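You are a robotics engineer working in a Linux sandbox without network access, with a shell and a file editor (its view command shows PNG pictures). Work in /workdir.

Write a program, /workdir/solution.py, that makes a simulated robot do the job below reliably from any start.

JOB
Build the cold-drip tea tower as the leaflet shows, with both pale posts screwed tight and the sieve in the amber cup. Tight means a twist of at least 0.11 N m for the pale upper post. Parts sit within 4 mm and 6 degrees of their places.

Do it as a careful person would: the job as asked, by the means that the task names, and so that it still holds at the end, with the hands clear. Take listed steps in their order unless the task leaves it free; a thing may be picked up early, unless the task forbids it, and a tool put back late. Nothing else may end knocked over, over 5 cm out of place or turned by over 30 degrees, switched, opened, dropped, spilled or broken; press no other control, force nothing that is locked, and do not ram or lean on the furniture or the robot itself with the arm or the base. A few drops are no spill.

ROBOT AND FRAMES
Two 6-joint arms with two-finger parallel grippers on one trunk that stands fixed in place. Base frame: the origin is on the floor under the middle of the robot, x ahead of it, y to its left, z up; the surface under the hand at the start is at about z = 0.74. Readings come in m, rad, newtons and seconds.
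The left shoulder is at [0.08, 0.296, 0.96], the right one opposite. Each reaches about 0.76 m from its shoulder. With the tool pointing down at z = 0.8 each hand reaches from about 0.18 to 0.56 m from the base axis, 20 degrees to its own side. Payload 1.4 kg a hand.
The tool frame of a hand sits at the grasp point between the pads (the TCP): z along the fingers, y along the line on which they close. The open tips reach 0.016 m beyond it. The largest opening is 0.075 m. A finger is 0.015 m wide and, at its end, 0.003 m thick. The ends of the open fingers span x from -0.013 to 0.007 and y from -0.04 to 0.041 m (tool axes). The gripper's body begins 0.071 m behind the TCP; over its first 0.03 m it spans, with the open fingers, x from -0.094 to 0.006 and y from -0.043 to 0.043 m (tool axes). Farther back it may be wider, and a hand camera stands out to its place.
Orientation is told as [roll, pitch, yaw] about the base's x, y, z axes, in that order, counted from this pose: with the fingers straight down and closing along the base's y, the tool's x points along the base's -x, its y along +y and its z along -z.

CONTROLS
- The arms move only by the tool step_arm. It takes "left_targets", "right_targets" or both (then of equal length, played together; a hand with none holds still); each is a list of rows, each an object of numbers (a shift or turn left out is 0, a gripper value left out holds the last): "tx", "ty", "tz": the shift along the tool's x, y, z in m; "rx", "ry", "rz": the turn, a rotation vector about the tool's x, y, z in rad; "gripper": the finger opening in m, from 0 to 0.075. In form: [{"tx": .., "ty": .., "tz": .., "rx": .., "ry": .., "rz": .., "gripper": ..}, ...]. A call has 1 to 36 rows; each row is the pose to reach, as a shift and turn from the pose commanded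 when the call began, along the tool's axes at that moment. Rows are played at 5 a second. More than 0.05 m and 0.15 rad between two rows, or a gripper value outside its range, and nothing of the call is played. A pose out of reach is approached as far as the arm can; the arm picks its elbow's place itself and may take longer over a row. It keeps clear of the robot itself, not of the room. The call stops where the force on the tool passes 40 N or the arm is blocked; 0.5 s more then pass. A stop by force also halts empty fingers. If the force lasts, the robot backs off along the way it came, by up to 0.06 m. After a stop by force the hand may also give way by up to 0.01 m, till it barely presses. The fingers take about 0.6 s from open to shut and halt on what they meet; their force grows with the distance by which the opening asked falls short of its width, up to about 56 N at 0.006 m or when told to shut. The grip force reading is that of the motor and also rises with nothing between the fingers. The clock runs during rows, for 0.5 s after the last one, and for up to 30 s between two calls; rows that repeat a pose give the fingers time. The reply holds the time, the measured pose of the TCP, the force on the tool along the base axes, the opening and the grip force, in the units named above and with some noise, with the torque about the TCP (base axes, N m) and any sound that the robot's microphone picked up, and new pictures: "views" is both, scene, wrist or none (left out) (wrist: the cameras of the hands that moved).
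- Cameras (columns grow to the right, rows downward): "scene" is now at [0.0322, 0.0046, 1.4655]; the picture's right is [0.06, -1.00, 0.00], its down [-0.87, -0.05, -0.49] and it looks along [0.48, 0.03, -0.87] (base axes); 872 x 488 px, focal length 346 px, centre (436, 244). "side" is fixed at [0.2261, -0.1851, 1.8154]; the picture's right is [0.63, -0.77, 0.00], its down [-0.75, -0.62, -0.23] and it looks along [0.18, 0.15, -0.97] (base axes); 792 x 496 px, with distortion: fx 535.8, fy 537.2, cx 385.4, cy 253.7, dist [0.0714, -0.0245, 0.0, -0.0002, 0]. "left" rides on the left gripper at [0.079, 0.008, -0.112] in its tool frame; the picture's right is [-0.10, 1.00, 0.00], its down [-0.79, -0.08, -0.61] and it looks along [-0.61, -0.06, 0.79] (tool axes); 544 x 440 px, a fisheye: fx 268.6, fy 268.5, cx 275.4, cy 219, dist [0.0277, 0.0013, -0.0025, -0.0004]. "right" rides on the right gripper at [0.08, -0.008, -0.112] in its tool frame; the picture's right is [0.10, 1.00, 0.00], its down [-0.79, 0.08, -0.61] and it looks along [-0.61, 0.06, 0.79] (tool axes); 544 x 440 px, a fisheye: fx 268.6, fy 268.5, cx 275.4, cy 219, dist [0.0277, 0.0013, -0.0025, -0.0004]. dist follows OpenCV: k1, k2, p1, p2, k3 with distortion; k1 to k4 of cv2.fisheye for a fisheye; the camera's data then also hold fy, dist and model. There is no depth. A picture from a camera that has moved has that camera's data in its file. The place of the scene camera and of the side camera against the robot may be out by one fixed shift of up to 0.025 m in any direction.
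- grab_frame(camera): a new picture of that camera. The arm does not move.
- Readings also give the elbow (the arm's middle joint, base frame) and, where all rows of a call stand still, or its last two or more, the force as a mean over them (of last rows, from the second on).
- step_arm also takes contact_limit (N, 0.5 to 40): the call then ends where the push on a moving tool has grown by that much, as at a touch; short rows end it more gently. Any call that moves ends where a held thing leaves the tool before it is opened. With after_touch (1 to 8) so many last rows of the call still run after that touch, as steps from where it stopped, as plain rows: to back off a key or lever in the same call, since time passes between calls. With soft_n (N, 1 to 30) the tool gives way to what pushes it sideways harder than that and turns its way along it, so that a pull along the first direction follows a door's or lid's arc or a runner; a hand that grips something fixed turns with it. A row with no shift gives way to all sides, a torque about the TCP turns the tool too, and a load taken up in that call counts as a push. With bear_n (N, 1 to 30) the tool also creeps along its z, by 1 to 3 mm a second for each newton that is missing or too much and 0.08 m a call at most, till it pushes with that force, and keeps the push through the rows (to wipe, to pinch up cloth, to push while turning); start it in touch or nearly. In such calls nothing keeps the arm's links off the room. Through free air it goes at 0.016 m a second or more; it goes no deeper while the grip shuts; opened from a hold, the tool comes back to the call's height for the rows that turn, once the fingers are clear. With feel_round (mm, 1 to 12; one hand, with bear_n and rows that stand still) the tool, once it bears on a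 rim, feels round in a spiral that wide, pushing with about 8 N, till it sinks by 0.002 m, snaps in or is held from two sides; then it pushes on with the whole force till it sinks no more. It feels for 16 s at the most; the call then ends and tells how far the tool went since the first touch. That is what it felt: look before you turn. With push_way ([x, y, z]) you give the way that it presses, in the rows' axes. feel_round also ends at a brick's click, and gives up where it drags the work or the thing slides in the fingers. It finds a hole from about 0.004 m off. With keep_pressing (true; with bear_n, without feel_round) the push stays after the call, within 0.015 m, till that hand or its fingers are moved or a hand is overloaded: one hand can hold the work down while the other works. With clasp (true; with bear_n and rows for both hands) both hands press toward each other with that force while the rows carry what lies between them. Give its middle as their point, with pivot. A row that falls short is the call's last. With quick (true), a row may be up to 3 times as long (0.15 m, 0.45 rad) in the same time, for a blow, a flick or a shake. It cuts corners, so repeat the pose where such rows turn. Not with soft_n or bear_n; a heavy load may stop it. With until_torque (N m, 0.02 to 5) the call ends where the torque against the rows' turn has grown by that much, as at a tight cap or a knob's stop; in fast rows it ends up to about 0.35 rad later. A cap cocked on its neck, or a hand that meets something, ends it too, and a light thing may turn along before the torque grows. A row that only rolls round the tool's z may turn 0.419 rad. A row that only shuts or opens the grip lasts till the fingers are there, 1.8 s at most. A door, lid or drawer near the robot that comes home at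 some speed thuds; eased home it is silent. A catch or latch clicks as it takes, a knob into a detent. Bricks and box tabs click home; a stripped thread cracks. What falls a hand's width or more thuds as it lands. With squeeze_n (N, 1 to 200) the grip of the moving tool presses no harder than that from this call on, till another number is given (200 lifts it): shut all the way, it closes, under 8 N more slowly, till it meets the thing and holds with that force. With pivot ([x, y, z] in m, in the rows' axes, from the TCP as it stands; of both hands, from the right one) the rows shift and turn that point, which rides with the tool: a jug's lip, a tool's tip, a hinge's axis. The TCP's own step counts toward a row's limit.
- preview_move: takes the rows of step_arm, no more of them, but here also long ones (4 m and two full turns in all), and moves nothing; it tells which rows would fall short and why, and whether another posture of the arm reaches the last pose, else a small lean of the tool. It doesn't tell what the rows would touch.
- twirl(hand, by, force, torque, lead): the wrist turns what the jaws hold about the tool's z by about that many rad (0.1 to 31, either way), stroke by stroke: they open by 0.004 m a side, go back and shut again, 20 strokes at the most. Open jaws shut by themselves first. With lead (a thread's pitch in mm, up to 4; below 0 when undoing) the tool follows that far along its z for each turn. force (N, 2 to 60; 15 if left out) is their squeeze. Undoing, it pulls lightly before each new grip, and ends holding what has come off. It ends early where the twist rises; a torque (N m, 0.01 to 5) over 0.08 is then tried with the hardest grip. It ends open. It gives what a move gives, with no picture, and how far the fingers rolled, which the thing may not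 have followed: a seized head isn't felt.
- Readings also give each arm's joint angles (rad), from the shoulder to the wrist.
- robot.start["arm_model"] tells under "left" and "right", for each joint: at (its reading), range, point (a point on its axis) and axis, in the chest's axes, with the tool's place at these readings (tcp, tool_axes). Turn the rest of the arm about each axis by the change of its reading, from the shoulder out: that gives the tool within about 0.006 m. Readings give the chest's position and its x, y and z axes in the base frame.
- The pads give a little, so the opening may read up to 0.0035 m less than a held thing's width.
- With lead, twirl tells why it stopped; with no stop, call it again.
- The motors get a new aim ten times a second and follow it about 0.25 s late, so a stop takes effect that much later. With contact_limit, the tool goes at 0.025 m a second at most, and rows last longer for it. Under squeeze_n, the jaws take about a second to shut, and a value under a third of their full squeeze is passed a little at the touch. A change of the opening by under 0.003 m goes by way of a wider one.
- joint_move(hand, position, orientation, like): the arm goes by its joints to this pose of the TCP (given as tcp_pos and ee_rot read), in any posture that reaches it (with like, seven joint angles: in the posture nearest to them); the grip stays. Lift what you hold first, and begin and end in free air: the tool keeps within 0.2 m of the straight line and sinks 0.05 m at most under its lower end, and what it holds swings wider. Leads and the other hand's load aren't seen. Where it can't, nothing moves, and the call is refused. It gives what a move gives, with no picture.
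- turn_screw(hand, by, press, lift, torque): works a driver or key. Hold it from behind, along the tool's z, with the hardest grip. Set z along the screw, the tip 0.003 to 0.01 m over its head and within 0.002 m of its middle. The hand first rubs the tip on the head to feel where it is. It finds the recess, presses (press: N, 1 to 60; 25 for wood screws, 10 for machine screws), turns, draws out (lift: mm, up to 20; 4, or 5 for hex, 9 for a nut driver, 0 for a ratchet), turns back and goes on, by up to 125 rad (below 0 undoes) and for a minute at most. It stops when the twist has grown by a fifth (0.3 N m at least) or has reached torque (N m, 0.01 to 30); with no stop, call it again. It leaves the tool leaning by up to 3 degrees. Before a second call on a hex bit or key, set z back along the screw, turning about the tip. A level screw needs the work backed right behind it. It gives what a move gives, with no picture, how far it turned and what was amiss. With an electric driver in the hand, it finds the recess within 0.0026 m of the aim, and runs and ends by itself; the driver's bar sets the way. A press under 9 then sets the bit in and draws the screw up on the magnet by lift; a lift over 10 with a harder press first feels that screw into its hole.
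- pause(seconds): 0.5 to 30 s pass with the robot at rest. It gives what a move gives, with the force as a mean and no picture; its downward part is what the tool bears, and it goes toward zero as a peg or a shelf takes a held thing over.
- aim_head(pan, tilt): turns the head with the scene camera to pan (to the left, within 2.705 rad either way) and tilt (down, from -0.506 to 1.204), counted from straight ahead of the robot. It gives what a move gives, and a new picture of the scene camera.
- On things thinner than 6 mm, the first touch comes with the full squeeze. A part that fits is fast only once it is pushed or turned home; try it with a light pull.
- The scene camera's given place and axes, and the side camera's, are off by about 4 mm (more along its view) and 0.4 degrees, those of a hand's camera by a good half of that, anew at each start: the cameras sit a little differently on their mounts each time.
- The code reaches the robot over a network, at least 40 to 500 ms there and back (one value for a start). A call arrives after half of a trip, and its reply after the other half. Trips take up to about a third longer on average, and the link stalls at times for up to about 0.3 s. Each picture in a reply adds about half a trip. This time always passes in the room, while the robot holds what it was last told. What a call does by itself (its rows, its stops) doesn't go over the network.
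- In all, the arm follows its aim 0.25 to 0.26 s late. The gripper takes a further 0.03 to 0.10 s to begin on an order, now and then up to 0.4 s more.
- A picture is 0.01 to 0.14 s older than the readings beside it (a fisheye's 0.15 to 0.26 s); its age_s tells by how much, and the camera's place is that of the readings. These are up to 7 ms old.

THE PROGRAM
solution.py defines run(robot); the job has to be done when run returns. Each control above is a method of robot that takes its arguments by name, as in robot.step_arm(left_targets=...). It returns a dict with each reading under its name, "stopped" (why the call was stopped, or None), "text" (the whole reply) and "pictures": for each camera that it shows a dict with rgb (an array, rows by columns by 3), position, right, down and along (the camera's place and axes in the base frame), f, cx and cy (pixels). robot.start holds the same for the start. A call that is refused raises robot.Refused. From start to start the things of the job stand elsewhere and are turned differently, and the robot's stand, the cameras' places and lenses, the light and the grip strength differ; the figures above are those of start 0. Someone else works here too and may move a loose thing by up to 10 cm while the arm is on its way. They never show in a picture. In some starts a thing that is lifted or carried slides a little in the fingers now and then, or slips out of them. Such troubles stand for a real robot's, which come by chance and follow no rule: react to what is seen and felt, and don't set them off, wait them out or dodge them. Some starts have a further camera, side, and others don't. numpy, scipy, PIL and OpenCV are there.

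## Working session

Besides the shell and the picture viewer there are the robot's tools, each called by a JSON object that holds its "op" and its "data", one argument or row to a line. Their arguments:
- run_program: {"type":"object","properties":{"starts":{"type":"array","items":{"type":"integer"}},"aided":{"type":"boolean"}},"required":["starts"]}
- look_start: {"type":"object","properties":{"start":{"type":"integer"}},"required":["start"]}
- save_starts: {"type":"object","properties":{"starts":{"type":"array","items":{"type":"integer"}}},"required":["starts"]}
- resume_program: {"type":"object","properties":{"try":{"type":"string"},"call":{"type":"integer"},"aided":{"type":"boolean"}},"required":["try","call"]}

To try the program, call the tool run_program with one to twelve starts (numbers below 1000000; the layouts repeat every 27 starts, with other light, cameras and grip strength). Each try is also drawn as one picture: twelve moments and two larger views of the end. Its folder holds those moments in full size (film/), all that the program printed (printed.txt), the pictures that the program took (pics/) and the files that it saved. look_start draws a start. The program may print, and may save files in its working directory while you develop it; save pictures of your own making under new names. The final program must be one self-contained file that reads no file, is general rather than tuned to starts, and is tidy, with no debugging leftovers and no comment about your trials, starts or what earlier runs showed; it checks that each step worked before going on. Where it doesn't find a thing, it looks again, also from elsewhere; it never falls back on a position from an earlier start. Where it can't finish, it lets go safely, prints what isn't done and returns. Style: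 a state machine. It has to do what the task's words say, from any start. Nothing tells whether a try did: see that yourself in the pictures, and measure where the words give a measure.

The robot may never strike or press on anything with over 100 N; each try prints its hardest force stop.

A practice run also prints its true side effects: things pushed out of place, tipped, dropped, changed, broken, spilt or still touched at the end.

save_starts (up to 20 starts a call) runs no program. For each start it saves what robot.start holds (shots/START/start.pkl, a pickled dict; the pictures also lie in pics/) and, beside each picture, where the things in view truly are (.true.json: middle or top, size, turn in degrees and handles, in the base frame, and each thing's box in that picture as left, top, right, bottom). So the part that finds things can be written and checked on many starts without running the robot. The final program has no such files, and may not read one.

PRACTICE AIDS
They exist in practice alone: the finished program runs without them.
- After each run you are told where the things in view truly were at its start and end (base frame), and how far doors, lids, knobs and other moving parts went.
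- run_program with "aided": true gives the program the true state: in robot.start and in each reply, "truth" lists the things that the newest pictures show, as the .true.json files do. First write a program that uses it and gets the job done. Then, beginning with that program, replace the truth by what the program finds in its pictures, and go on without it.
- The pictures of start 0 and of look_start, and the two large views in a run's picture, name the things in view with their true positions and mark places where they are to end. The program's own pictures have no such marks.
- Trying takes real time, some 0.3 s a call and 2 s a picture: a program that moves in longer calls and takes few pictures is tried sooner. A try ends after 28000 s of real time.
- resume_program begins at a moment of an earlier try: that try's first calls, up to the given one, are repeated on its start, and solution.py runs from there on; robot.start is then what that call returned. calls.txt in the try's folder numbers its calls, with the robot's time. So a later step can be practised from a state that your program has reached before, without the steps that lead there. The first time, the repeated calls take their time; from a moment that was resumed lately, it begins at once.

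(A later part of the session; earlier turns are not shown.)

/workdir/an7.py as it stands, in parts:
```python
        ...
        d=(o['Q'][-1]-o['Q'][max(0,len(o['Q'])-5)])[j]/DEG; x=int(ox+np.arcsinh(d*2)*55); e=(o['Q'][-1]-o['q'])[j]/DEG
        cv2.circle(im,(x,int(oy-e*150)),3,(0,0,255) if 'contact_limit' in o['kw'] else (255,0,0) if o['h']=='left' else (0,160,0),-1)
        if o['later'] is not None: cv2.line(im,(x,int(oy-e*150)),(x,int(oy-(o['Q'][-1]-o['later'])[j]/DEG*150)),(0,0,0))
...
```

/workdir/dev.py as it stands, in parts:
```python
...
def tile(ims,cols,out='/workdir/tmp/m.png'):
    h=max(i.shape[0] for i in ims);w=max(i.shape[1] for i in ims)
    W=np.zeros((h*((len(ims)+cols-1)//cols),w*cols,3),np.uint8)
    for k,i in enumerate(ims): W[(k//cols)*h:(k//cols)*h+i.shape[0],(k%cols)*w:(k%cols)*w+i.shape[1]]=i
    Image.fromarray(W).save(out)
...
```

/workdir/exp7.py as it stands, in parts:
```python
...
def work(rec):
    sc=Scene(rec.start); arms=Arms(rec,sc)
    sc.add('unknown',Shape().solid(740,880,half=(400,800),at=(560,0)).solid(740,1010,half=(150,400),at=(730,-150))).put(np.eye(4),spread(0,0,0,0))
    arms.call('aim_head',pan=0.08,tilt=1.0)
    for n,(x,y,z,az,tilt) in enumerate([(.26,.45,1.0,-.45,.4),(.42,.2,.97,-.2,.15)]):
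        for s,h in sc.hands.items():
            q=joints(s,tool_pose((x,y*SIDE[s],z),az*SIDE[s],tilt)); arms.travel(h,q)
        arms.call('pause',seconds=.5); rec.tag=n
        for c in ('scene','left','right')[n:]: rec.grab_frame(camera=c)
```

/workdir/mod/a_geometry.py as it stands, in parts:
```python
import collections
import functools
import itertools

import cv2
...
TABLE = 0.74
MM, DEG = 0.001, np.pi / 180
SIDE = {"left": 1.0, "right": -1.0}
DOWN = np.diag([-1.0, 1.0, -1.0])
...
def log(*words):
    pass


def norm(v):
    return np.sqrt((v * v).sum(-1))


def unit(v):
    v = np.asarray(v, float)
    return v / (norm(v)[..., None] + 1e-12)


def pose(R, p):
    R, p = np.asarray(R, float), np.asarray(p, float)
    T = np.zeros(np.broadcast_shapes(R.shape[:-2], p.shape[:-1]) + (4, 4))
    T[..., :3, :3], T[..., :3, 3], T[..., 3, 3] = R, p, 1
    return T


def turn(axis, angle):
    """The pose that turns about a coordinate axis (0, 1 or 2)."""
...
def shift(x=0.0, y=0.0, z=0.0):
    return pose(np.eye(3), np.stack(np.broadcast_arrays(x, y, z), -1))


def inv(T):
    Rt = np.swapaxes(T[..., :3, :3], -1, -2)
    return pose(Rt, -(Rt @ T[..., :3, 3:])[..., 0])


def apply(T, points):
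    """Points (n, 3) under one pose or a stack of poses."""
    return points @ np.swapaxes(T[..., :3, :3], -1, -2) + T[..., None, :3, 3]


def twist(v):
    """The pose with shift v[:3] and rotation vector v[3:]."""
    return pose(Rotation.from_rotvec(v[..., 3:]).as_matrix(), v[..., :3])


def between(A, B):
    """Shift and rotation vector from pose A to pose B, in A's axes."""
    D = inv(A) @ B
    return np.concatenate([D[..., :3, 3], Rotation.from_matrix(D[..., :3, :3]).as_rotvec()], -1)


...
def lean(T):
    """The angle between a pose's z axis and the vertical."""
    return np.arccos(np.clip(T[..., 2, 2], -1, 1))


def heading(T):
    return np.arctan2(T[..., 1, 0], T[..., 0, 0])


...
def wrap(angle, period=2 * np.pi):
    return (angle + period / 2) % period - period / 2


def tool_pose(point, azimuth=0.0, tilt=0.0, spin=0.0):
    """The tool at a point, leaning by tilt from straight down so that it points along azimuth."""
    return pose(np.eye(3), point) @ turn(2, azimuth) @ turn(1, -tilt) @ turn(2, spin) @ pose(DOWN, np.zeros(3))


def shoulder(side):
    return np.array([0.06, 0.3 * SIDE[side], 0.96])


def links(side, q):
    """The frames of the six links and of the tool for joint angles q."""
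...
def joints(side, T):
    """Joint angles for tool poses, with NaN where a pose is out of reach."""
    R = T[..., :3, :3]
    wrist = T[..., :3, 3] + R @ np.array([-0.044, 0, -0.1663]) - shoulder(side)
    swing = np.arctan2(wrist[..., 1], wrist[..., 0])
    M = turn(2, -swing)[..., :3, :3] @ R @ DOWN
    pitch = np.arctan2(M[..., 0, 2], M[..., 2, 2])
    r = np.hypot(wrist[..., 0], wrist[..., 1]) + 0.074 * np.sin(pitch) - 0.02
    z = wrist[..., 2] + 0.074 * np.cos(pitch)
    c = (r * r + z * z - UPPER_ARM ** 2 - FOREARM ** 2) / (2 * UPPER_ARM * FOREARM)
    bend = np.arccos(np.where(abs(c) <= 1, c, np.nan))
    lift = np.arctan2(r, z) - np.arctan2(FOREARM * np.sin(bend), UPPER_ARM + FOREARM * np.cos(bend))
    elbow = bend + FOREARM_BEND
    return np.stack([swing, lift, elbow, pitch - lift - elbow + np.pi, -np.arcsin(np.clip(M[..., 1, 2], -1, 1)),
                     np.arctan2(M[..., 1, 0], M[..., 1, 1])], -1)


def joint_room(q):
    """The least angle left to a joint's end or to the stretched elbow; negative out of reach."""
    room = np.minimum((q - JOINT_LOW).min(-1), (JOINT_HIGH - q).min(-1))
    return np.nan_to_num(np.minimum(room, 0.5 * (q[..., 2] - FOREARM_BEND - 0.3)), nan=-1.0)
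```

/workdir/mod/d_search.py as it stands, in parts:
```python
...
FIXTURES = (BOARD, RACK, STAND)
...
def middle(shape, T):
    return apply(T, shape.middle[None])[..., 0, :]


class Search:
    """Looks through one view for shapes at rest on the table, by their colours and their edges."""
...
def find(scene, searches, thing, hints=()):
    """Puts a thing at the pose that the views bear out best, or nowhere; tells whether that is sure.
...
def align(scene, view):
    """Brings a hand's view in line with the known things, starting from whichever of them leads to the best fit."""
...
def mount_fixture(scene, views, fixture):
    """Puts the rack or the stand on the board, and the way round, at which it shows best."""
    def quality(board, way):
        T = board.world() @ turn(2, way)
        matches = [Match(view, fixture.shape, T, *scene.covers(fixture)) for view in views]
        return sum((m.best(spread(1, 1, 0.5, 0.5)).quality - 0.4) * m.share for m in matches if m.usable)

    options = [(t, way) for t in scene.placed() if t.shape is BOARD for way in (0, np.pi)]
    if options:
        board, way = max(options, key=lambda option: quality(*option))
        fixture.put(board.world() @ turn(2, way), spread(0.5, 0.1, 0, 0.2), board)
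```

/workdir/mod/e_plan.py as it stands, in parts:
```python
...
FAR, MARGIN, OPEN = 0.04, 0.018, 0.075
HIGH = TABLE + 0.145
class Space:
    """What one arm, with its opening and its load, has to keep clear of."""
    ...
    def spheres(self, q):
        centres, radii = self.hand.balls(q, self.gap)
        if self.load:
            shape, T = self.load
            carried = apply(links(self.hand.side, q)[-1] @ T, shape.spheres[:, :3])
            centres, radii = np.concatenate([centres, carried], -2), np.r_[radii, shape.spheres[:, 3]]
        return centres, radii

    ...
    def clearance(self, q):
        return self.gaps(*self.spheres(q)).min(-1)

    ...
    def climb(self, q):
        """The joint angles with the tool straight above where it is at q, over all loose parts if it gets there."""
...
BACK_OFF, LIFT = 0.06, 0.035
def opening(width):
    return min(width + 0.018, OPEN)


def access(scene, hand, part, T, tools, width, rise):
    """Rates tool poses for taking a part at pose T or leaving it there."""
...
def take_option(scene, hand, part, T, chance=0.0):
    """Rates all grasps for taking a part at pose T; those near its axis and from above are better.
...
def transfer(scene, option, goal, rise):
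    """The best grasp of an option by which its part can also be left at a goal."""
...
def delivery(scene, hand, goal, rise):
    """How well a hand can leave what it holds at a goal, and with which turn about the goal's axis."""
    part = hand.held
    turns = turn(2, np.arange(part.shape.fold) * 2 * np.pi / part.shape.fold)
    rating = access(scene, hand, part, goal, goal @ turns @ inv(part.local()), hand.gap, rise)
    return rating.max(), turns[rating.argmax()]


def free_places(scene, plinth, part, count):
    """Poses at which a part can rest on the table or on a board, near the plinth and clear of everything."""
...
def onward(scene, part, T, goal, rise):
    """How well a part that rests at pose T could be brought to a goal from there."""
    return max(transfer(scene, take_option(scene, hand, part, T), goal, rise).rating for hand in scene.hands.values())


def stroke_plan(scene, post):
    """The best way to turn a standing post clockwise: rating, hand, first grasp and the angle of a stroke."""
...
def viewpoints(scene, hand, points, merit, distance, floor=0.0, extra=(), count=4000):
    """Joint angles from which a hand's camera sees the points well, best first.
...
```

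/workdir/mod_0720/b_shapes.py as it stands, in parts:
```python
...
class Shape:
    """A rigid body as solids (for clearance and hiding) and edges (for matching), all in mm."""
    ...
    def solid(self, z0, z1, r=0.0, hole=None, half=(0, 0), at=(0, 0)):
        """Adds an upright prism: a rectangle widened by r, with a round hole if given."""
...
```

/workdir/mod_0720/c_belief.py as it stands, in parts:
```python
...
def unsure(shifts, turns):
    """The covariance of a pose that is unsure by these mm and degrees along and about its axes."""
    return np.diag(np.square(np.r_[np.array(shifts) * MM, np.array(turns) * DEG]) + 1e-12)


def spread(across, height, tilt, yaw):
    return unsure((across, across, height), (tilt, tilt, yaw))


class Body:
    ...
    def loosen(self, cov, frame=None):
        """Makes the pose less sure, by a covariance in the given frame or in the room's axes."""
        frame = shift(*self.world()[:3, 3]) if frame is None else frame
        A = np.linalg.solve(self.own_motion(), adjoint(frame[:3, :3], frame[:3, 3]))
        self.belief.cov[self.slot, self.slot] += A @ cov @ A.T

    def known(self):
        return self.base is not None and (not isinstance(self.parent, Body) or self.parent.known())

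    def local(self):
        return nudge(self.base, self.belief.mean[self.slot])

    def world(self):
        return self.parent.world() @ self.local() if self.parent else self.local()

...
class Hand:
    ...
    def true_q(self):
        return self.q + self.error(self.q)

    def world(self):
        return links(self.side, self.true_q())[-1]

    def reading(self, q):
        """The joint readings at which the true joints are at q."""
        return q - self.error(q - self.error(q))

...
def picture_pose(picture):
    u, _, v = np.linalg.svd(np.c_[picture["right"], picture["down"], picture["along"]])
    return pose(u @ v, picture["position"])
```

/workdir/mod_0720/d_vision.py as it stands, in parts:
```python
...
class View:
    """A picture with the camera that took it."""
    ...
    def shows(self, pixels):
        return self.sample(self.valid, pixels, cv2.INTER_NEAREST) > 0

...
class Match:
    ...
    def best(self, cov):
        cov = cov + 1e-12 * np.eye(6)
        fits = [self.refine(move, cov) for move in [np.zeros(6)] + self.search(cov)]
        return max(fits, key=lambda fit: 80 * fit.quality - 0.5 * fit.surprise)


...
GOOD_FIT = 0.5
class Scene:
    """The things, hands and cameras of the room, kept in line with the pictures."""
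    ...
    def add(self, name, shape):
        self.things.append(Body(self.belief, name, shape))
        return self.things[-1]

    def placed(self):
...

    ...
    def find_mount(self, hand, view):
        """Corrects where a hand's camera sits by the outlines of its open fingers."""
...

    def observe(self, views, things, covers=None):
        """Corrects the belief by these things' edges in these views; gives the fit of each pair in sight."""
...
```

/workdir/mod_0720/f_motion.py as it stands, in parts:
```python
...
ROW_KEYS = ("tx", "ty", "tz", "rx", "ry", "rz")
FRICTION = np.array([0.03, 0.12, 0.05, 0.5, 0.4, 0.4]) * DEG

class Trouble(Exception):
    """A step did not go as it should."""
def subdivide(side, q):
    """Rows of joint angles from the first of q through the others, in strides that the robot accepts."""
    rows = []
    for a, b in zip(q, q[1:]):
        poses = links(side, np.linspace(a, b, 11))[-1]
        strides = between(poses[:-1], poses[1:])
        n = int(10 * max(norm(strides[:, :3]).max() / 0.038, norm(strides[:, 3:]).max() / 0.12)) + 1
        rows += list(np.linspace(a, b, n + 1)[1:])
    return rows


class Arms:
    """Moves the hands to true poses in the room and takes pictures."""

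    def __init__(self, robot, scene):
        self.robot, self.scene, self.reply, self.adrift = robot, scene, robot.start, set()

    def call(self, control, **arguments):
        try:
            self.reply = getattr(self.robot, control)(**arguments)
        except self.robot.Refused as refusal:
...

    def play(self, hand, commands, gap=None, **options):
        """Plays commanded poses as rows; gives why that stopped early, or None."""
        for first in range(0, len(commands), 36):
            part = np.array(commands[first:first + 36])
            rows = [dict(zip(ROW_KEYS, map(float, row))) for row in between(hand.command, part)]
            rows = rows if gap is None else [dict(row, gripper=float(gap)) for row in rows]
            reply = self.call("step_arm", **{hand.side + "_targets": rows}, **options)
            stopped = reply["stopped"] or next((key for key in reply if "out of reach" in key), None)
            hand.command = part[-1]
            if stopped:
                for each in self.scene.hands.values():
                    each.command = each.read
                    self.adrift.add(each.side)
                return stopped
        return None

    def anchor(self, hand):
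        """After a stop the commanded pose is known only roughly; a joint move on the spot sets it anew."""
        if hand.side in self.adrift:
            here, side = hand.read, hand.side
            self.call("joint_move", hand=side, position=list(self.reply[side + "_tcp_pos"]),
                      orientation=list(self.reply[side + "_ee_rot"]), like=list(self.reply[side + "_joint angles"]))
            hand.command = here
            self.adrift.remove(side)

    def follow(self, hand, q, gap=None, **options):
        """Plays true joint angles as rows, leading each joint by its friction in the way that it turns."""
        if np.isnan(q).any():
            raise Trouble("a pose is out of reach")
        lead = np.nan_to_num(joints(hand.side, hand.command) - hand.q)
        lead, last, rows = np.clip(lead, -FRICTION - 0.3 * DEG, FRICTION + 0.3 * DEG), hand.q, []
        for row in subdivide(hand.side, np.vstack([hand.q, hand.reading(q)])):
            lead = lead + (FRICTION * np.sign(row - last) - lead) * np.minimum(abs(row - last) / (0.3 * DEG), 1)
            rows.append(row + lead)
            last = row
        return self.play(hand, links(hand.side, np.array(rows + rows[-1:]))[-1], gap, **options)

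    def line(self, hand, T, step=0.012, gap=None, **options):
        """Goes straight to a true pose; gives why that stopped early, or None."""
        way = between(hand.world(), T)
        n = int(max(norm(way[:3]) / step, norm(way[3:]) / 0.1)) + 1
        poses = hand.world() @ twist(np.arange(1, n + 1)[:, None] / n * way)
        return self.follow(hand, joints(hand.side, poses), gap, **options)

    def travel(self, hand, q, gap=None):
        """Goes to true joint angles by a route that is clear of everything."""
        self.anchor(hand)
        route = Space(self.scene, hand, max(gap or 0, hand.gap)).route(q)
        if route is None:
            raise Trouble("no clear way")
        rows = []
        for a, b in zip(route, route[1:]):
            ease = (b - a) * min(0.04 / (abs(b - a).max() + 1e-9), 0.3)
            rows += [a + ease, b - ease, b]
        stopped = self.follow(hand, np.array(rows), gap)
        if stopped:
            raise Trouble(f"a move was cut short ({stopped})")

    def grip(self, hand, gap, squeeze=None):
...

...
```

```bash
cd /workdir; python3 - <<'E'
def sub(path,a,b,n=1):
    s=open(path).read(); assert s.count(a)>=1,(path,a); open(path,'w').write(s.replace(a,b,n))
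P='mod/f_motion.py'
s=open(P).read(); i=s.index('    def play(self'); j=s.index('    def line(self')
open(P,'w').write(s[:i]+'''    def play(self, hand, commands, gap=None, **options):
        """Plays commanded poses as rows; gives why that stopped early, or None."""
        stopped, hands = None, self.scene.hands.values()
        while len(commands) and not stopped:
            now, commands = np.array(commands[:36]), commands[36:]
            rows = [dict(zip(ROW_KEYS, map(float, row))) for row in between(hand.command, now)]
            rows = rows if gap is None else [dict(row, gripper=float(gap)) for row in rows]
            reply = self.call("step_arm", **{hand.side + "_targets": rows}, **options)
            stopped = reply["stopped"] or next((key for key in reply if "out of reach" in key), None)
            hand.command = now[-1]
        if stopped:
            for each in hands:
                each.command = each.read
                self.adrift.add(each.side)
        for each in hands:
            if each.held and (each.gap < EMPTY or "left the tool" in (stopped or "")):
                raise Trouble(f"the {each.held.name} slipped")
        return stopped

    def anchor(self, hand):
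        """After a stop the commanded pose is known only roughly; a joint move on the spot sets it anew."""
        if hand.side in self.adrift:
            here, side = hand.read, hand.side
            self.adrift.remove(side)
            with contextlib.suppress(Trouble):
                self.call("joint_move", hand=side, position=list(self.reply[side + "_tcp_pos"]),
                          orientation=list(self.reply[side + "_ee_rot"]), like=list(self.reply[side + "_joint angles"]))
                hand.command = here

    def follow(self, hand, q, gap=None, grip_first=False, **options):
        """Plays true joint angles as rows, leading each joint by its friction in the way that it turns."""
        if np.isnan(q).any():
            raise Trouble("a pose is out of reach")
        self.anchor(hand)
        lead = np.nan_to_num(joints(hand.side, hand.command) - hand.q)
        lead, last, rows = np.clip(lead, -FRICTION - 0.3 * DEG, FRICTION + 0.3 * DEG), hand.q, []
        for row in subdivide(hand.side, np.vstack([hand.q, hand.reading(q)])):
            lead = lead + (FRICTION * np.sign(row - last) - lead) * np.minimum(abs(row - last) / (0.3 * DEG), 1)
            rows.append(row + lead)
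            last = row
        commands = [hand.command] * grip_first + list(links(hand.side, np.array(rows + rows[-1:]))[-1])
        return self.play(hand, commands, gap, **options)

'''+s[j:])
sub(P,'''        self.anchor(hand)
        route = Space''','''        route = Space''')
sub(P,'''        rows = []
        for a, b in zip(route, route[1:]):
            ease = (b - a) * min(0.04 / (abs(b - a).max() + 1e-9), 0.3)
            rows += [a + ease, b - ease, b]
        stopped = self.follow(hand, np.array(rows), gap)''','''        rows = []
        for a, b in zip(route, route[1:]):
            length = abs(b - a).max()
            if length > 0.005:
                ease = (b - a) * min(0.04 / length, 0.3)
                rows += [a + ease, b - ease, b]
        stopped = self.follow(hand, np.array(rows or [q]), gap)''')
sub(P,'''FRICTION = ''','''EMPTY = 0.003
FRICTION = ''')
sub('mod/a_geometry.py','import collections\n','import collections\nimport contextlib\nimport enum\n')
E
cat > mod/g_skills.py <<'E'
from f_motion import *

# ---------------------------------------------------------------- looking for things and handling parts

TOUCH = 12
PITCH = 1.5 * MM / (2 * np.pi)
TIGHT = 0.2
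LARGE = (PLINTH, BOARD, BOARD, LEAFLET, YOKE, YOKE, DARK_POST, DARK_POST)
SMALL = (FLASK, CUP, PALE_POST, PALE_POST, BEAKER, SIEVE, LID)
SWEEP = [np.array([x, y, TABLE]) for x in (0.33, 0.6) for y in (-0.32, 0, 0.32, 0.58)]


class Skills:
    """What the robot can do, each with its own checks; a check that fails raises Trouble."""

    def __init__(self, robot):
        self.scene = Scene(robot.start)
        self.arms = Arms(robot, self.scene)
        self.hands = list(self.scene.hands.values())
        self.built, self.doubted, self.confirmed = {}, {}, set()

    def goal(self, step):
        """Where a step's part belongs, going by where its supports are now."""
        places = [self.built[name].world() @ step.at for name in step.on]
        if len(places) == 1:
            return places[0]
        a, b = (T[:3, 3] for T in places)
        return shift(*(a + b) / 2) @ turn(2, np.arctan2(a[1] - b[1], a[0] - b[0]))

    def loose(self):
        """The parts that lie somewhere outside the tower."""
        used = [*self.built.values(), *(hand.held for hand in self.hands)]
        return [t for t in self.scene.placed() if t not in used and any(t.shape is step.shape for step in STEPS)]

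    # Looking

    def doubt(self, thing, *hints):
        """Notes that a thing has to be looked for, first where it was believed to be and at the hinted poses."""
        self.doubted[thing] = [thing.world()] * thing.known() + list(hints)

    def notice_moves(self, fits, limit):
        """Raises Trouble if things that can be moved are in plain sight of a camera but don't show."""
        moved = []
        for thing in self.loose() + [self.built["plinth"]]:
            seen = [fit for (t, _), fit in fits.items() if t is thing]
            if any(fit.share > 0.55 for fit in seen) and max(fit.quality for fit in seen) < limit:
                moved += [thing] * (thing not in self.confirmed)
        for thing in moved:
            self.doubt(thing)
        if moved:
            raise Trouble(f"not where it was: {', '.join(thing.name for thing in moved)}")

    def look(self, hands, wanted=()):
        """Corrects the belief by what these hands see near them; gives the best fit of each wanted thing."""
        views = self.arms.views([hand.camera for hand in hands])
        eyes = np.array([hand.camera.world()[:3, 3] for hand in hands])
        near = [t for t in self.scene.placed() if t not in wanted and norm(eyes - t.world()[:3, 3]).min() < 0.35]
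        fits = self.scene.observe(views, near + list(wanted))
        self.notice_moves(fits, 0.36)
        return [max((fits[t, v].quality for v in views if (t, v) in fits), default=0) for t in wanted]

    def glance(self):
        """Checks from the head that things are still where they were."""
        belief = self.scene.belief
        views = self.arms.views([self.scene.head])
        before = belief.mean, belief.cov
        fits = self.scene.observe(views, [self.built["plinth"]] + self.loose())
        belief.mean, belief.cov = before
        self.notice_moves(fits, 0.3)

    def search(self):
        """Looks for the doubted things in new pictures from all cameras."""
        scene = self.scene
        views = self.arms.views([scene.head] + [hand.camera for hand in self.hands])
        searches = [Search(scene, view) for view in views]
        for thing in self.doubted:
            self.doubt(thing, *self.doubted[thing][:2])
            thing.base = None
        if not self.built["plinth"].known():
            for thing in [t for t in self.doubted if t.shape in LARGE]:
                find(scene, searches[:1], thing, self.doubted[thing])
                self.doubt(thing, *self.doubted[thing])
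        for view in views[1:]:
            align(scene, view)
        for thing in sorted(self.doubted, key=lambda t: t.shape not in FIXTURES):
            if mount_fixture(scene, views, thing) if thing.shape in (RACK, STAND) else find(scene, searches, thing, self.doubted[thing]):
                if any(norm(between(T, thing.world())[:3]) < 0.005 for T in self.doubted[thing][:1]):
                    self.confirmed.add(thing)
                del self.doubted[thing]
        scene.wall = max([0.64] + [middle(t.shape, t.world())[1] + 0.15 for t in scene.placed() if t.shape.marks])

    def overlook(self, hand, spot):
        """Brings a hand's camera to see a spot from above; tells whether it could."""
        points = spot + 0.03 * np.array([[0, 0, 0], [1, 0, 0], [-1, 0, 0], [0, 1, 0], [0, -1, 0], [0, 0, 1]])
        for q in viewpoints(self.scene, hand, points, lambda ways: -abs(ways[:, 2] - 0.8), (0.2, 0.32), HIGH)[:2]:
            with contextlib.suppress(Trouble):
                self.arms.travel(hand, q, OPEN)
                return True
        return False

    def watch(self, hand, points, worker, poses):
        """Brings a hand's camera to see points from the side, clear of where the worker is and will be."""
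        own = unit((poses[0] @ worker.camera.local())[:3, 3] - points.mean(0))
        centres, radii = Space(self.scene, worker, worker.gap + 0.02).spheres(joints(worker.side, np.array(poses)))
        reserved = [(centres.reshape(-1, 3), np.tile(radii, len(poses)))]

        def merit(ways):
            return -abs(ways @ own) - 2 * abs(ways[:, 2] - 0.35)

        for q in viewpoints(self.scene, hand, points, merit, (0.13, 0.24), extra=reserved)[:3]:
            if Space(self.scene, hand, OPEN).route(q) is not None:
                self.arms.travel(hand, q, OPEN)
                return True
        return False

    # Moving

    def park(self, hand):
        """Brings a hand to the side, from where its camera overlooks the table."""
        side = SIDE[hand.side]
        self.arms.travel(hand, joints(hand.side, tool_pose((0.26, 0.45 * side, 1.0), -0.45 * side, 0.4)))

    def stow(self, hand):
        side = SIDE[hand.side]
        self.arms.travel(hand, joints(hand.side, tool_pose((0.24, 0.46 * side, 0.99), 0.5 * side)))

    def make_way(self, hand, poses, gap):
        """Moves the other hand aside if it is in the way of these poses; gives their joint angles."""
        other, q = self.scene.other(hand), joints(hand.side, np.array(poses))
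        if np.isnan(q).any():
            raise Trouble("a pose is out of reach")
        space = Space(self.scene, hand, gap)
        centres, radii = space.spheres(q)
        others, sizes = space.others
        if (cdist(centres.reshape(-1, 3), others) - sizes - np.tile(radii, len(q))[:, None]).min() < 0.035 \
                or space.route(q[0]) is None:
            self.stow(other)
        return q

    def withdraw(self, hand):
        """Gets a hand out of a tight spot: up if it holds a part, else open and back along its fingers."""
        if not hand.held and hand.gap < OPEN - 0.01:
            self.arms.grip(hand, opening(hand.gap))
        space, T = Space(self.scene, hand, hand.gap), hand.world()
        if space.clearance(hand.true_q()) < 0.01:
            back = np.linspace(0.01, 0.045 if hand.held else BACK_OFF, 6)
            way = shift(z=back) @ T if hand.held else T @ shift(z=-back)
            way = way[np.logical_and.accumulate(joint_room(joints(hand.side, way)) > 0.01)]
            if len(way):
                self.arms.line(hand, way[space.clearance(joints(hand.side, way)).argmax()], 0.008)

    # Handling

    def take(self, plan):
        """Approaches a part under the eye of the hand's camera, grips it and lifts it."""
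        hand, part, arms, gap = plan.hand, plan.part, self.arms, opening(plan.width)

        def tool(back):
            return part.world() @ plan.grasp @ shift(z=-back)

        q = self.make_way(hand, [tool(BACK_OFF), shift(z=0.08) @ tool(BACK_OFF), tool(0)][::2], gap)
        arms.travel(hand, Space(self.scene, hand, gap).climb(q[0]), gap)
        self.glance()
        for backs in ((BACK_OFF,), (0.03,), (0.008, 0.0)):
            part.loosen(spread(1, 0.5, 0.2, 1))
            quality, = self.look([hand], [part])
            log("approach", backs[0], quality, between(tool(0), hand.world()))
            if quality < GOOD_FIT and backs[0] < BACK_OFF:
                self.doubt(part)
                raise Trouble(f"the {part.name} does not show")
            if not np.isfinite(access(self.scene, hand, part, part.world(), tool(0)[None], plan.width, 0.0)[0]):
                raise Trouble(f"the way to the {part.name} is not free")
            for back in backs:
                if arms.line(hand, tool(back), **({"contact_limit": 1.5 * TOUCH} if back < 0.03 else {})):
                    self.doubt(part)
                    raise Trouble(f"the hand met something on its way to the {part.name}")
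        miss = between(tool(0), hand.world()) * [1, 0, 1, 0, 1, 0]
        arms.grip(hand, 0, part.shape.squeeze)
        if abs(hand.gap - plan.width) > 0.005:
            self.doubt(part)
            raise Trouble(f"the {part.name} is not between the fingers")
        part.put(hand.world() @ inv(plan.grasp @ twist(miss)), unsure((1.2, 0.3, 1.2), (0.7, 2, 0.7)), hand, hand.world())
        part.loosen(spread(0, 0, 0, 2))
        hand.held = part
        if arms.line(hand, shift(z=LIFT) @ hand.world(), 0.008):
            raise Trouble(f"the {part.name} does not come up")
        quality = self.find_in_hand(hand, [hand])
        log("held", hand.gap, quality, between(plan.grasp, inv(part.local())))

    def find_in_hand(self, hand, eyes):
        """Sees how a part sits in the fingers, where it may have slid; gives the quality of the fit."""
        part, belief = hand.held, self.scene.belief
        views = self.arms.views([eye.camera for eye in eyes])
        T, before, options = part.world(), (part.base, belief.mean, belief.cov), []
        square = part.shape is DARK_POST
        for slide, spin in [(1, 0), (6, 0)] + [(1, 45 * DEG)] * square:
            part.base, belief.mean, belief.cov = before[0], before[1].copy(), before[2].copy()
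            if spin:
                part.put(T @ turn(2, spin), spread(1, 1, 1, 2), hand)
            part.loosen(unsure((slide, 0.2, slide), (0.3 * slide, 2 * slide, 0.3 * slide)), hand.world())
            fits = self.scene.observe(views, [part])
            quality = np.mean([fit.quality for fit in fits.values()] or 0)
            options.append((quality - 0.04 * (slide > 1) - 0.03 * (spin > 0), part.base, belief.mean, belief.cov))
        log("in hand", [option[0] for option in options])
        quality, part.base, belief.mean, belief.cov = max(options, key=lambda option: option[0])
        return quality

    def place(self, hand, step, watched=True):
        """Lowers the part in a hand into a step's place; gives the hands whose cameras see it."""
        part, arms, other, entry = hand.held, self.arms, self.scene.other(hand), step.entry
        rating, way = delivery(self.scene, hand, self.goal(step), entry + 0.02)
        if not np.isfinite(rating):
            raise Trouble(f"the {part.name} can't be put down as it is held")

        def tool(height):
            return self.goal(step) @ shift(z=height) @ way @ inv(part.local())

        def miss():
            return between(self.goal(step) @ way, part.world())

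        poses = [tool(entry + 0.022), tool(0), tool(0) @ shift(z=-BACK_OFF)]
        arms.travel(hand, self.make_way(hand, poses, hand.gap + 0.02)[0])
        points = apply(self.goal(step) @ shift(z=entry / 2), part.shape.curves[::10, :3] * [1, 1, 0.3])
        eyes = [hand, other] if watched and self.watch(other, points, hand, poses) else [hand]
        supports = [self.built[name] for name in step.on]
        for attempt in range(4):
            self.look(eyes, supports)
            self.find_in_hand(hand, eyes)
            if not np.isfinite(access(self.scene, hand, part, self.goal(step) @ way, tool(0)[None], hand.gap, entry)[0]):
                raise Trouble(f"the {part.name} has slid in the fingers")
            arms.line(hand, tool(entry + 0.007), 0.005)
            part.loosen(unsure((1, 0.1, 1), (0.3, 2, 0.3)), hand.world())
            fits = self.look(eyes, supports + [part])
            for k in range(5):
                arms.line(hand, tool(entry + 0.0025), 0.005)
                if norm(miss()[:2]) + 0.03 * norm(miss()[3:]) < 1.1 * MM:
                    break
            log("above", fits, k, miss())
            for height in np.linspace(entry + 0.0025, 0.5 * MM, int(entry / 0.007) + 2)[1:]:
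                stopped = arms.line(hand, tool(height), 0.003, contact_limit=TOUCH)
                log("down", height * 1e3, miss(), stopped, hand.force[2])
                if stopped or miss()[2] > height + 3 * MM:
                    break
            part.loosen(unsure((1.5, 0.2, 1.5), (0.5, 2, 0.5)), hand.world())
            self.built["plinth"].loosen(spread(0.5, 0, 0, 0.3))
            fits = self.look(eyes, supports + [part])
            log("seated", fits, miss())
            if miss()[2] < max(3 * MM, entry / 3):
                return eyes
            arms.line(hand, shift(z=entry + 0.012 - miss()[2]) @ hand.world(), 0.005)
        raise Trouble(f"the {part.name} does not go in")

    def release(self, hand):
        """Lets go of a part and backs away from it."""
        part, hand.held = hand.held, None
        part.put(part.world(), spread(1, 1.5, 1.5, 2))
        self.arms.grip(hand, opening(hand.gap))
        self.arms.line(hand, hand.world() @ shift(z=-BACK_OFF))

    def screw(self, post):
        """Turns a post down its stud, stroke by stroke, until the twist has stopped two strokes in a row."""
        arms, dark = self.arms, post.parent
        rating, hand, grasp, angle = stroke_plan(self.scene, post)
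        log("screw", hand.side, rating, angle / DEG, lean(grasp @ pose(DOWN, np.zeros(3))) / DEG)
        if not np.isfinite(rating):
            raise Trouble("no hand can turn the pale post")
        gap, shares = opening(post.shape.widths[0]), np.linspace(0, 1, int(angle / 0.105) + 2)
        sweep = shift(z=-shares * angle * PITCH) @ turn(2, -shares * angle) @ grasp
        facing, stops = turn(2, heading(post.world())), 0

        def axis():
            return shift(*post.world()[:3, 3]) @ facing

        def height():
            post.loosen(spread(0.5, 0.5, 0.5, 5))
            fits = self.look([hand], [dark, post])
            log("post", fits, between(dark.world(), post.world()))
            if min(fits) < GOOD_FIT:
                raise Trouble("the pale post does not show on its stud")
            return between(dark.world(), post.world())[2] - SCREWED_DOWN

        start = axis() @ grasp
        arms.travel(hand, self.make_way(hand, [start @ shift(z=-BACK_OFF), *axis() @ sweep[::3]], gap)[0], gap)
        self.look([hand], [dark, post])
        arms.line(hand, axis() @ grasp @ shift(z=-0.015))
        for stroke in range(int(5.5 * 2 * np.pi / angle) + 2):
            if stroke % 3 == 0 and not stops:
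                height()
                arms.line(hand, axis() @ grasp)
            stopped = arms.follow(hand, joints(hand.side, axis() @ sweep[1:]), 0, True, until_torque=TIGHT, squeeze_n=25)
            turned = -heading(inv(axis()) @ hand.world() @ inv(grasp) @ turn(2, angle / 2)) + angle / 2
            log("stroke", turned / DEG, hand.torque[2], hand.gap, stopped)
            if hand.gap < EMPTY or stopped and "torque" not in stopped:
                raise Trouble(f"a stroke on the pale post went wrong ({stopped})")
            stops = stops + 1 if stopped else 0
            post.put(post.world() @ shift(z=-turned * PITCH) @ turn(2, wrap(-turned, np.pi / 4)), spread(0.3, 0.3, 0.3, 2), dark)
            if stopped:
                arms.grip(hand, gap)
            if stops == 2:
                break
            arms.follow(hand, joints(hand.side, axis() @ sweep[shares * angle < turned][::-1]), gap, not stopped)
        arms.line(hand, hand.world() @ shift(z=-BACK_OFF))
        if stops < 2 or height() > 1.5 * MM:
            raise Trouble("the pale post is not screwed down")
E
cat > mod/h_states.py <<'E'
from g_skills import *

# ---------------------------------------------------------------- the state machine

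State = enum.Enum("State", "START SURVEY CHOOSE TAKE DELIVER SET_ASIDE INSPECT SCREW RECOVER GIVE_UP FINISH DONE")
PATIENCE = 14
ROOMY = -2.5
# Until the leaflet is found, the hands keep out of the far side of the table.
UNSEEN = Shape("unseen").solid(740, 1010, half=(150, 400), at=(730, -150))


class Job(Skills):
    """Each state is the method of the same name, which gives the next state."""

    def __init__(self, robot):
        super().__init__(robot)
        self.todo, self.failures, self.eyes = list(STEPS), 0, []
        self.plan = self.stopover = self.trouble = None

    def run(self):
        state = State.START
        while state is not State.DONE:
            log("STATE", state.name, self.todo and self.todo[0].name)
            try:
                state = getattr(self, state.name.lower())()
            except (Trouble, ValueError) as trouble:
                self.trouble, self.failures = trouble, self.failures + 1
                log("TROUBLE", repr(trouble))
                state = State.RECOVER if self.failures < PATIENCE else State.GIVE_UP

    def holder(self):
        return next((hand for hand in self.hands if hand.held), None)

    def start(self):
        """Calibrates the hands' cameras and takes up the lookout."""
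        scene = self.scene
        for hand in self.hands:
            scene.find_mount(hand, View(self.arms.robot.start["pictures"][hand.side], hand.camera))
        for shape in (*LARGE, RACK, STAND, *SMALL):
            self.doubt(scene.add(shape.name, shape))
        self.built["plinth"] = scene.things[0]
        scene.add("unseen", UNSEEN).put(np.eye(4), spread(0, 0, 0, 0))
        picture = self.arms.call("aim_head", pan=0.08, tilt=1.0)["pictures"]["scene"]
        scene.head.put(picture_pose(picture), spread(14, 14, 0.5, 0.5))
        for hand in self.hands:
            self.park(hand)
        return State.SURVEY

    def survey(self):
        """Looks for the doubted things, from further and nearer viewpoints as long as some are left."""
        scene, visited = self.scene, []
        for _ in range(8):
            if not self.doubted:
                break
            self.search()
            if any(t.shape is LEAFLET for t in scene.placed()):
                scene.things = [t for t in scene.things if t.shape is not UNSEEN]
            spots = [middle(t.shape, t.world()) for t in self.doubted if t.known()]
            missing = [t for t in self.doubted if t.shape not in (RACK, STAND)]
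            lately = [T[:3, 3] for t in missing for T in self.doubted[t]] or [np.array([0.4, 0, TABLE])]
            spots += sorted(SWEEP, key=lambda spot: cdist([spot], lately).min()) * bool(missing)
            free = [hand for hand in self.hands if not hand.held]
            for spot in spots:
                if free and all(norm(spot - other) > 0.03 for other in visited):
                    nearest = min(self.hands, key=lambda hand: norm(shoulder(hand.side) - spot))
                    if nearest in free or nearest.held:
                        visited.append(spot)
                        hand = nearest if nearest in free else free[0]
                        free = [h for h in free if h is not hand] if self.overlook(hand, spot) else free
                if len(visited) and spot is spots[sum(t.known() for t in self.doubted) - 1] and all(t.known() for t in missing):
                    break
            if not missing:
                break
        self.doubted.clear()
        if not self.built["plinth"].known():
            self.doubt(self.built["plinth"])
            self.failures += PATIENCE // 2
            raise Trouble("the plinth is not to be found")
        return State.DELIVER if self.holder() else State.CHOOSE

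    def choose(self):
        """Picks the part, the hand and the grasp for the next step, by way of a stopover if need be."""
        if not self.todo:
            return State.FINISH
        step, scene = self.todo[0], self.scene
        if step.name in self.built:
            return State.SCREW
        self.glance()
        goal, rise = self.goal(step), step.entry + 0.02
        parts = [t for t in self.loose() if t.shape is step.shape]
        if not parts:
            for thing in scene.things:
                if not thing.known():
                    self.doubt(thing)
            self.failures += PATIENCE // 3
            raise Trouble(f"the {step.name} is not to be found")
        for part in parts:
            if norm(middle(part.shape, part.world()) - middle(part.shape, goal)) < 0.03:
                parts = [part]
                if self.sits(part, step):
                    return self.accept(part, step)
        options = [take_option(scene, hand, part, part.world(), 0.03 * self.failures) for part in parts for hand in self.hands]
        self.plan, self.stopover = max((transfer(scene, o, goal, rise) for o in options), key=lambda plan: plan.rating), None
        rating = self.plan.rating
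        if rating < ROOMY:
            option = max(options, key=lambda option: option.ratings.max())
            for T in free_places(scene, self.built["plinth"], option.part, 24):
                plan = transfer(scene, option, T, 0.02)
                if plan.rating > rating + 1 and (total := plan.rating + onward(scene, plan.part, T, goal, rise)) > rating:
                    self.plan, self.stopover, rating = plan, T, total
        log("plan", self.plan.hand.side, rating, lean(self.plan.grasp @ pose(DOWN, np.zeros(3))) / DEG, self.plan.width, self.stopover is not None)
        if not np.isfinite(rating):
            for part in parts:
                self.doubt(part)
            raise Trouble(f"no grasp brings the {step.name} to its place")
        return State.TAKE

    def take(self):
        super().take(self.plan)
        return State.DELIVER

    def deliver(self):
        """Puts the held part in its place in the tower, if it is held so that it can go there."""
        hand, step = self.holder(), self.todo[0]
        rating, _ = delivery(self.scene, hand, self.goal(step), step.entry + 0.02)
        if self.stopover is not None or not np.isfinite(rating) or self.failures % 4 == 3:
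            return State.SET_ASIDE
        self.eyes = self.place(hand, step)
        self.release(hand)
        return State.INSPECT

    def set_aside(self):
        """Puts the held part down where it can be taken in a better way."""
        hand, step, plinth = self.holder(), self.todo[0], self.built["plinth"]
        part, places = hand.held, [self.stopover] if self.stopover is not None else []
        self.stopover = None
        if not places or not np.isfinite(delivery(self.scene, hand, places[0], 0.02)[0]):
            rated = [(delivery(self.scene, hand, T, 0.02)[0], T) for T in free_places(self.scene, plinth, part, 100)]
            rated = [(rating + max(onward(self.scene, part, T, self.goal(step), step.entry + 0.02), -9), T)
                     for rating, T in sorted(rated, key=lambda pair: -pair[0])[:12]]
            places = [T for rating, T in sorted(rated, key=lambda pair: -pair[0]) if np.isfinite(rating)]
        if not places:
            raise Trouble(f"there is no place to put down the {part.name}")
        self.eyes = self.place(hand, Step("stopover", part.shape, ("plinth",), inv(plinth.world()) @ places[0], 0.0), False)
        self.release(hand)
        return State.INSPECT

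    def inspect(self):
        """Sees where the part has come to rest."""
        part, step = self.plan.part, self.todo[0]
        self.confirmed.add(part)
        quality, = self.look(self.eyes, [part])
        self.confirmed.discard(part)
        log("inspect", quality, between(self.goal(step), part.world()))
        if quality < GOOD_FIT:
            self.doubt(part)
            raise Trouble(f"the {part.name} does not show where it was put")
        return self.accept(part, step) if self.sits(part, step) else State.CHOOSE

    def sits(self, part, step):
        miss = inv(self.goal(step)) @ part.world()
        turned = abs(wrap(heading(miss), 2 * np.pi / part.shape.fold)) if part.shape.fold < WAYS else 0
        return norm(miss[:2, 3]) < 3.2 * MM and abs(miss[2, 3]) < 2.6 * MM and max(lean(miss), turned) < 4 * DEG

    def accept(self, part, step):
        self.built[step.name] = part.put(part.world(), spread(0.4, 0.3, 0.3, 1), self.built[step.on[0]])
        return State.SCREW if step.shape is PALE_POST else self.advance()

    def advance(self):
        print(f"done: {self.todo.pop(0).name}")
        self.failures = 0
        self.confirmed.clear()
        return State.CHOOSE

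    def screw(self):
        super().screw(self.built[self.todo[0].name])
        return self.advance()

    def recover(self):
        """Waits for things to come to rest, notes a part that has left the fingers and gets the hands free."""
        print(f"trouble: {self.trouble}")
        self.arms.call("pause", seconds=2.0)
        for hand in self.hands:
            if hand.held and hand.gap < EMPTY:
                part, hand.held, self.stopover = hand.held, None, None
                self.doubt(part, self.goal(self.todo[0]))
                part.base = part.parent = None
            self.withdraw(hand)
        if self.holder():
            self.find_in_hand(self.holder(), [self.holder()])
        return State.SURVEY

    def give_up(self):
        """Puts down what is held and takes the hands away."""
        print(f"not done: {', '.join(step.name for step in self.todo) or 'clearing the hands'} ({self.trouble})")
        for action in (self.recover, lambda: self.holder() and self.set_aside(), self.finish):
            with contextlib.suppress(Trouble, ValueError):
                action()
        return State.DONE

    def finish(self):
        for hand in sorted(self.hands, key=lambda hand: norm(hand.world()[:2, 3] - shoulder(hand.side)[:2])):
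            self.stow(hand)
        return State.DONE


def run(robot):
    Job(robot).run()
E
python3 - <<'E'
s=open('/workdir/mod/d_search.py').read()
s=s.replace('''    """Puts the rack or the stand on the board, and the way round, at which it shows best."""''','''    """Puts the rack or the stand on the board, and the way round, at which it shows best; tells whether it shows."""''')
s=s.replace('''    options = [(t, way) for t in scene.placed() if t.shape is BOARD for way in (0, np.pi)]
    if options:
        board, way = max(options, key=lambda option: quality(*option))
        fixture.put(board.world() @ turn(2, way), spread(0.5, 0.1, 0, 0.2), board)
''','''    options = [(quality(t, way), t, way) for t in scene.placed() if t.shape is BOARD for way in (0, np.pi)]
    value, board, way = max(options, key=lambda option: option[0], default=(0, None, 0))
    if value > 0:
        fixture.put(board.world() @ turn(2, way), spread(0.5, 0.1, 0, 0.2), board)
    return value > 0.1
''')
open('/workdir/mod/d_search.py','w').write(s)
E
cd /workdir/mod; python3 -c "import h_states"
```

```text
(no output)
```

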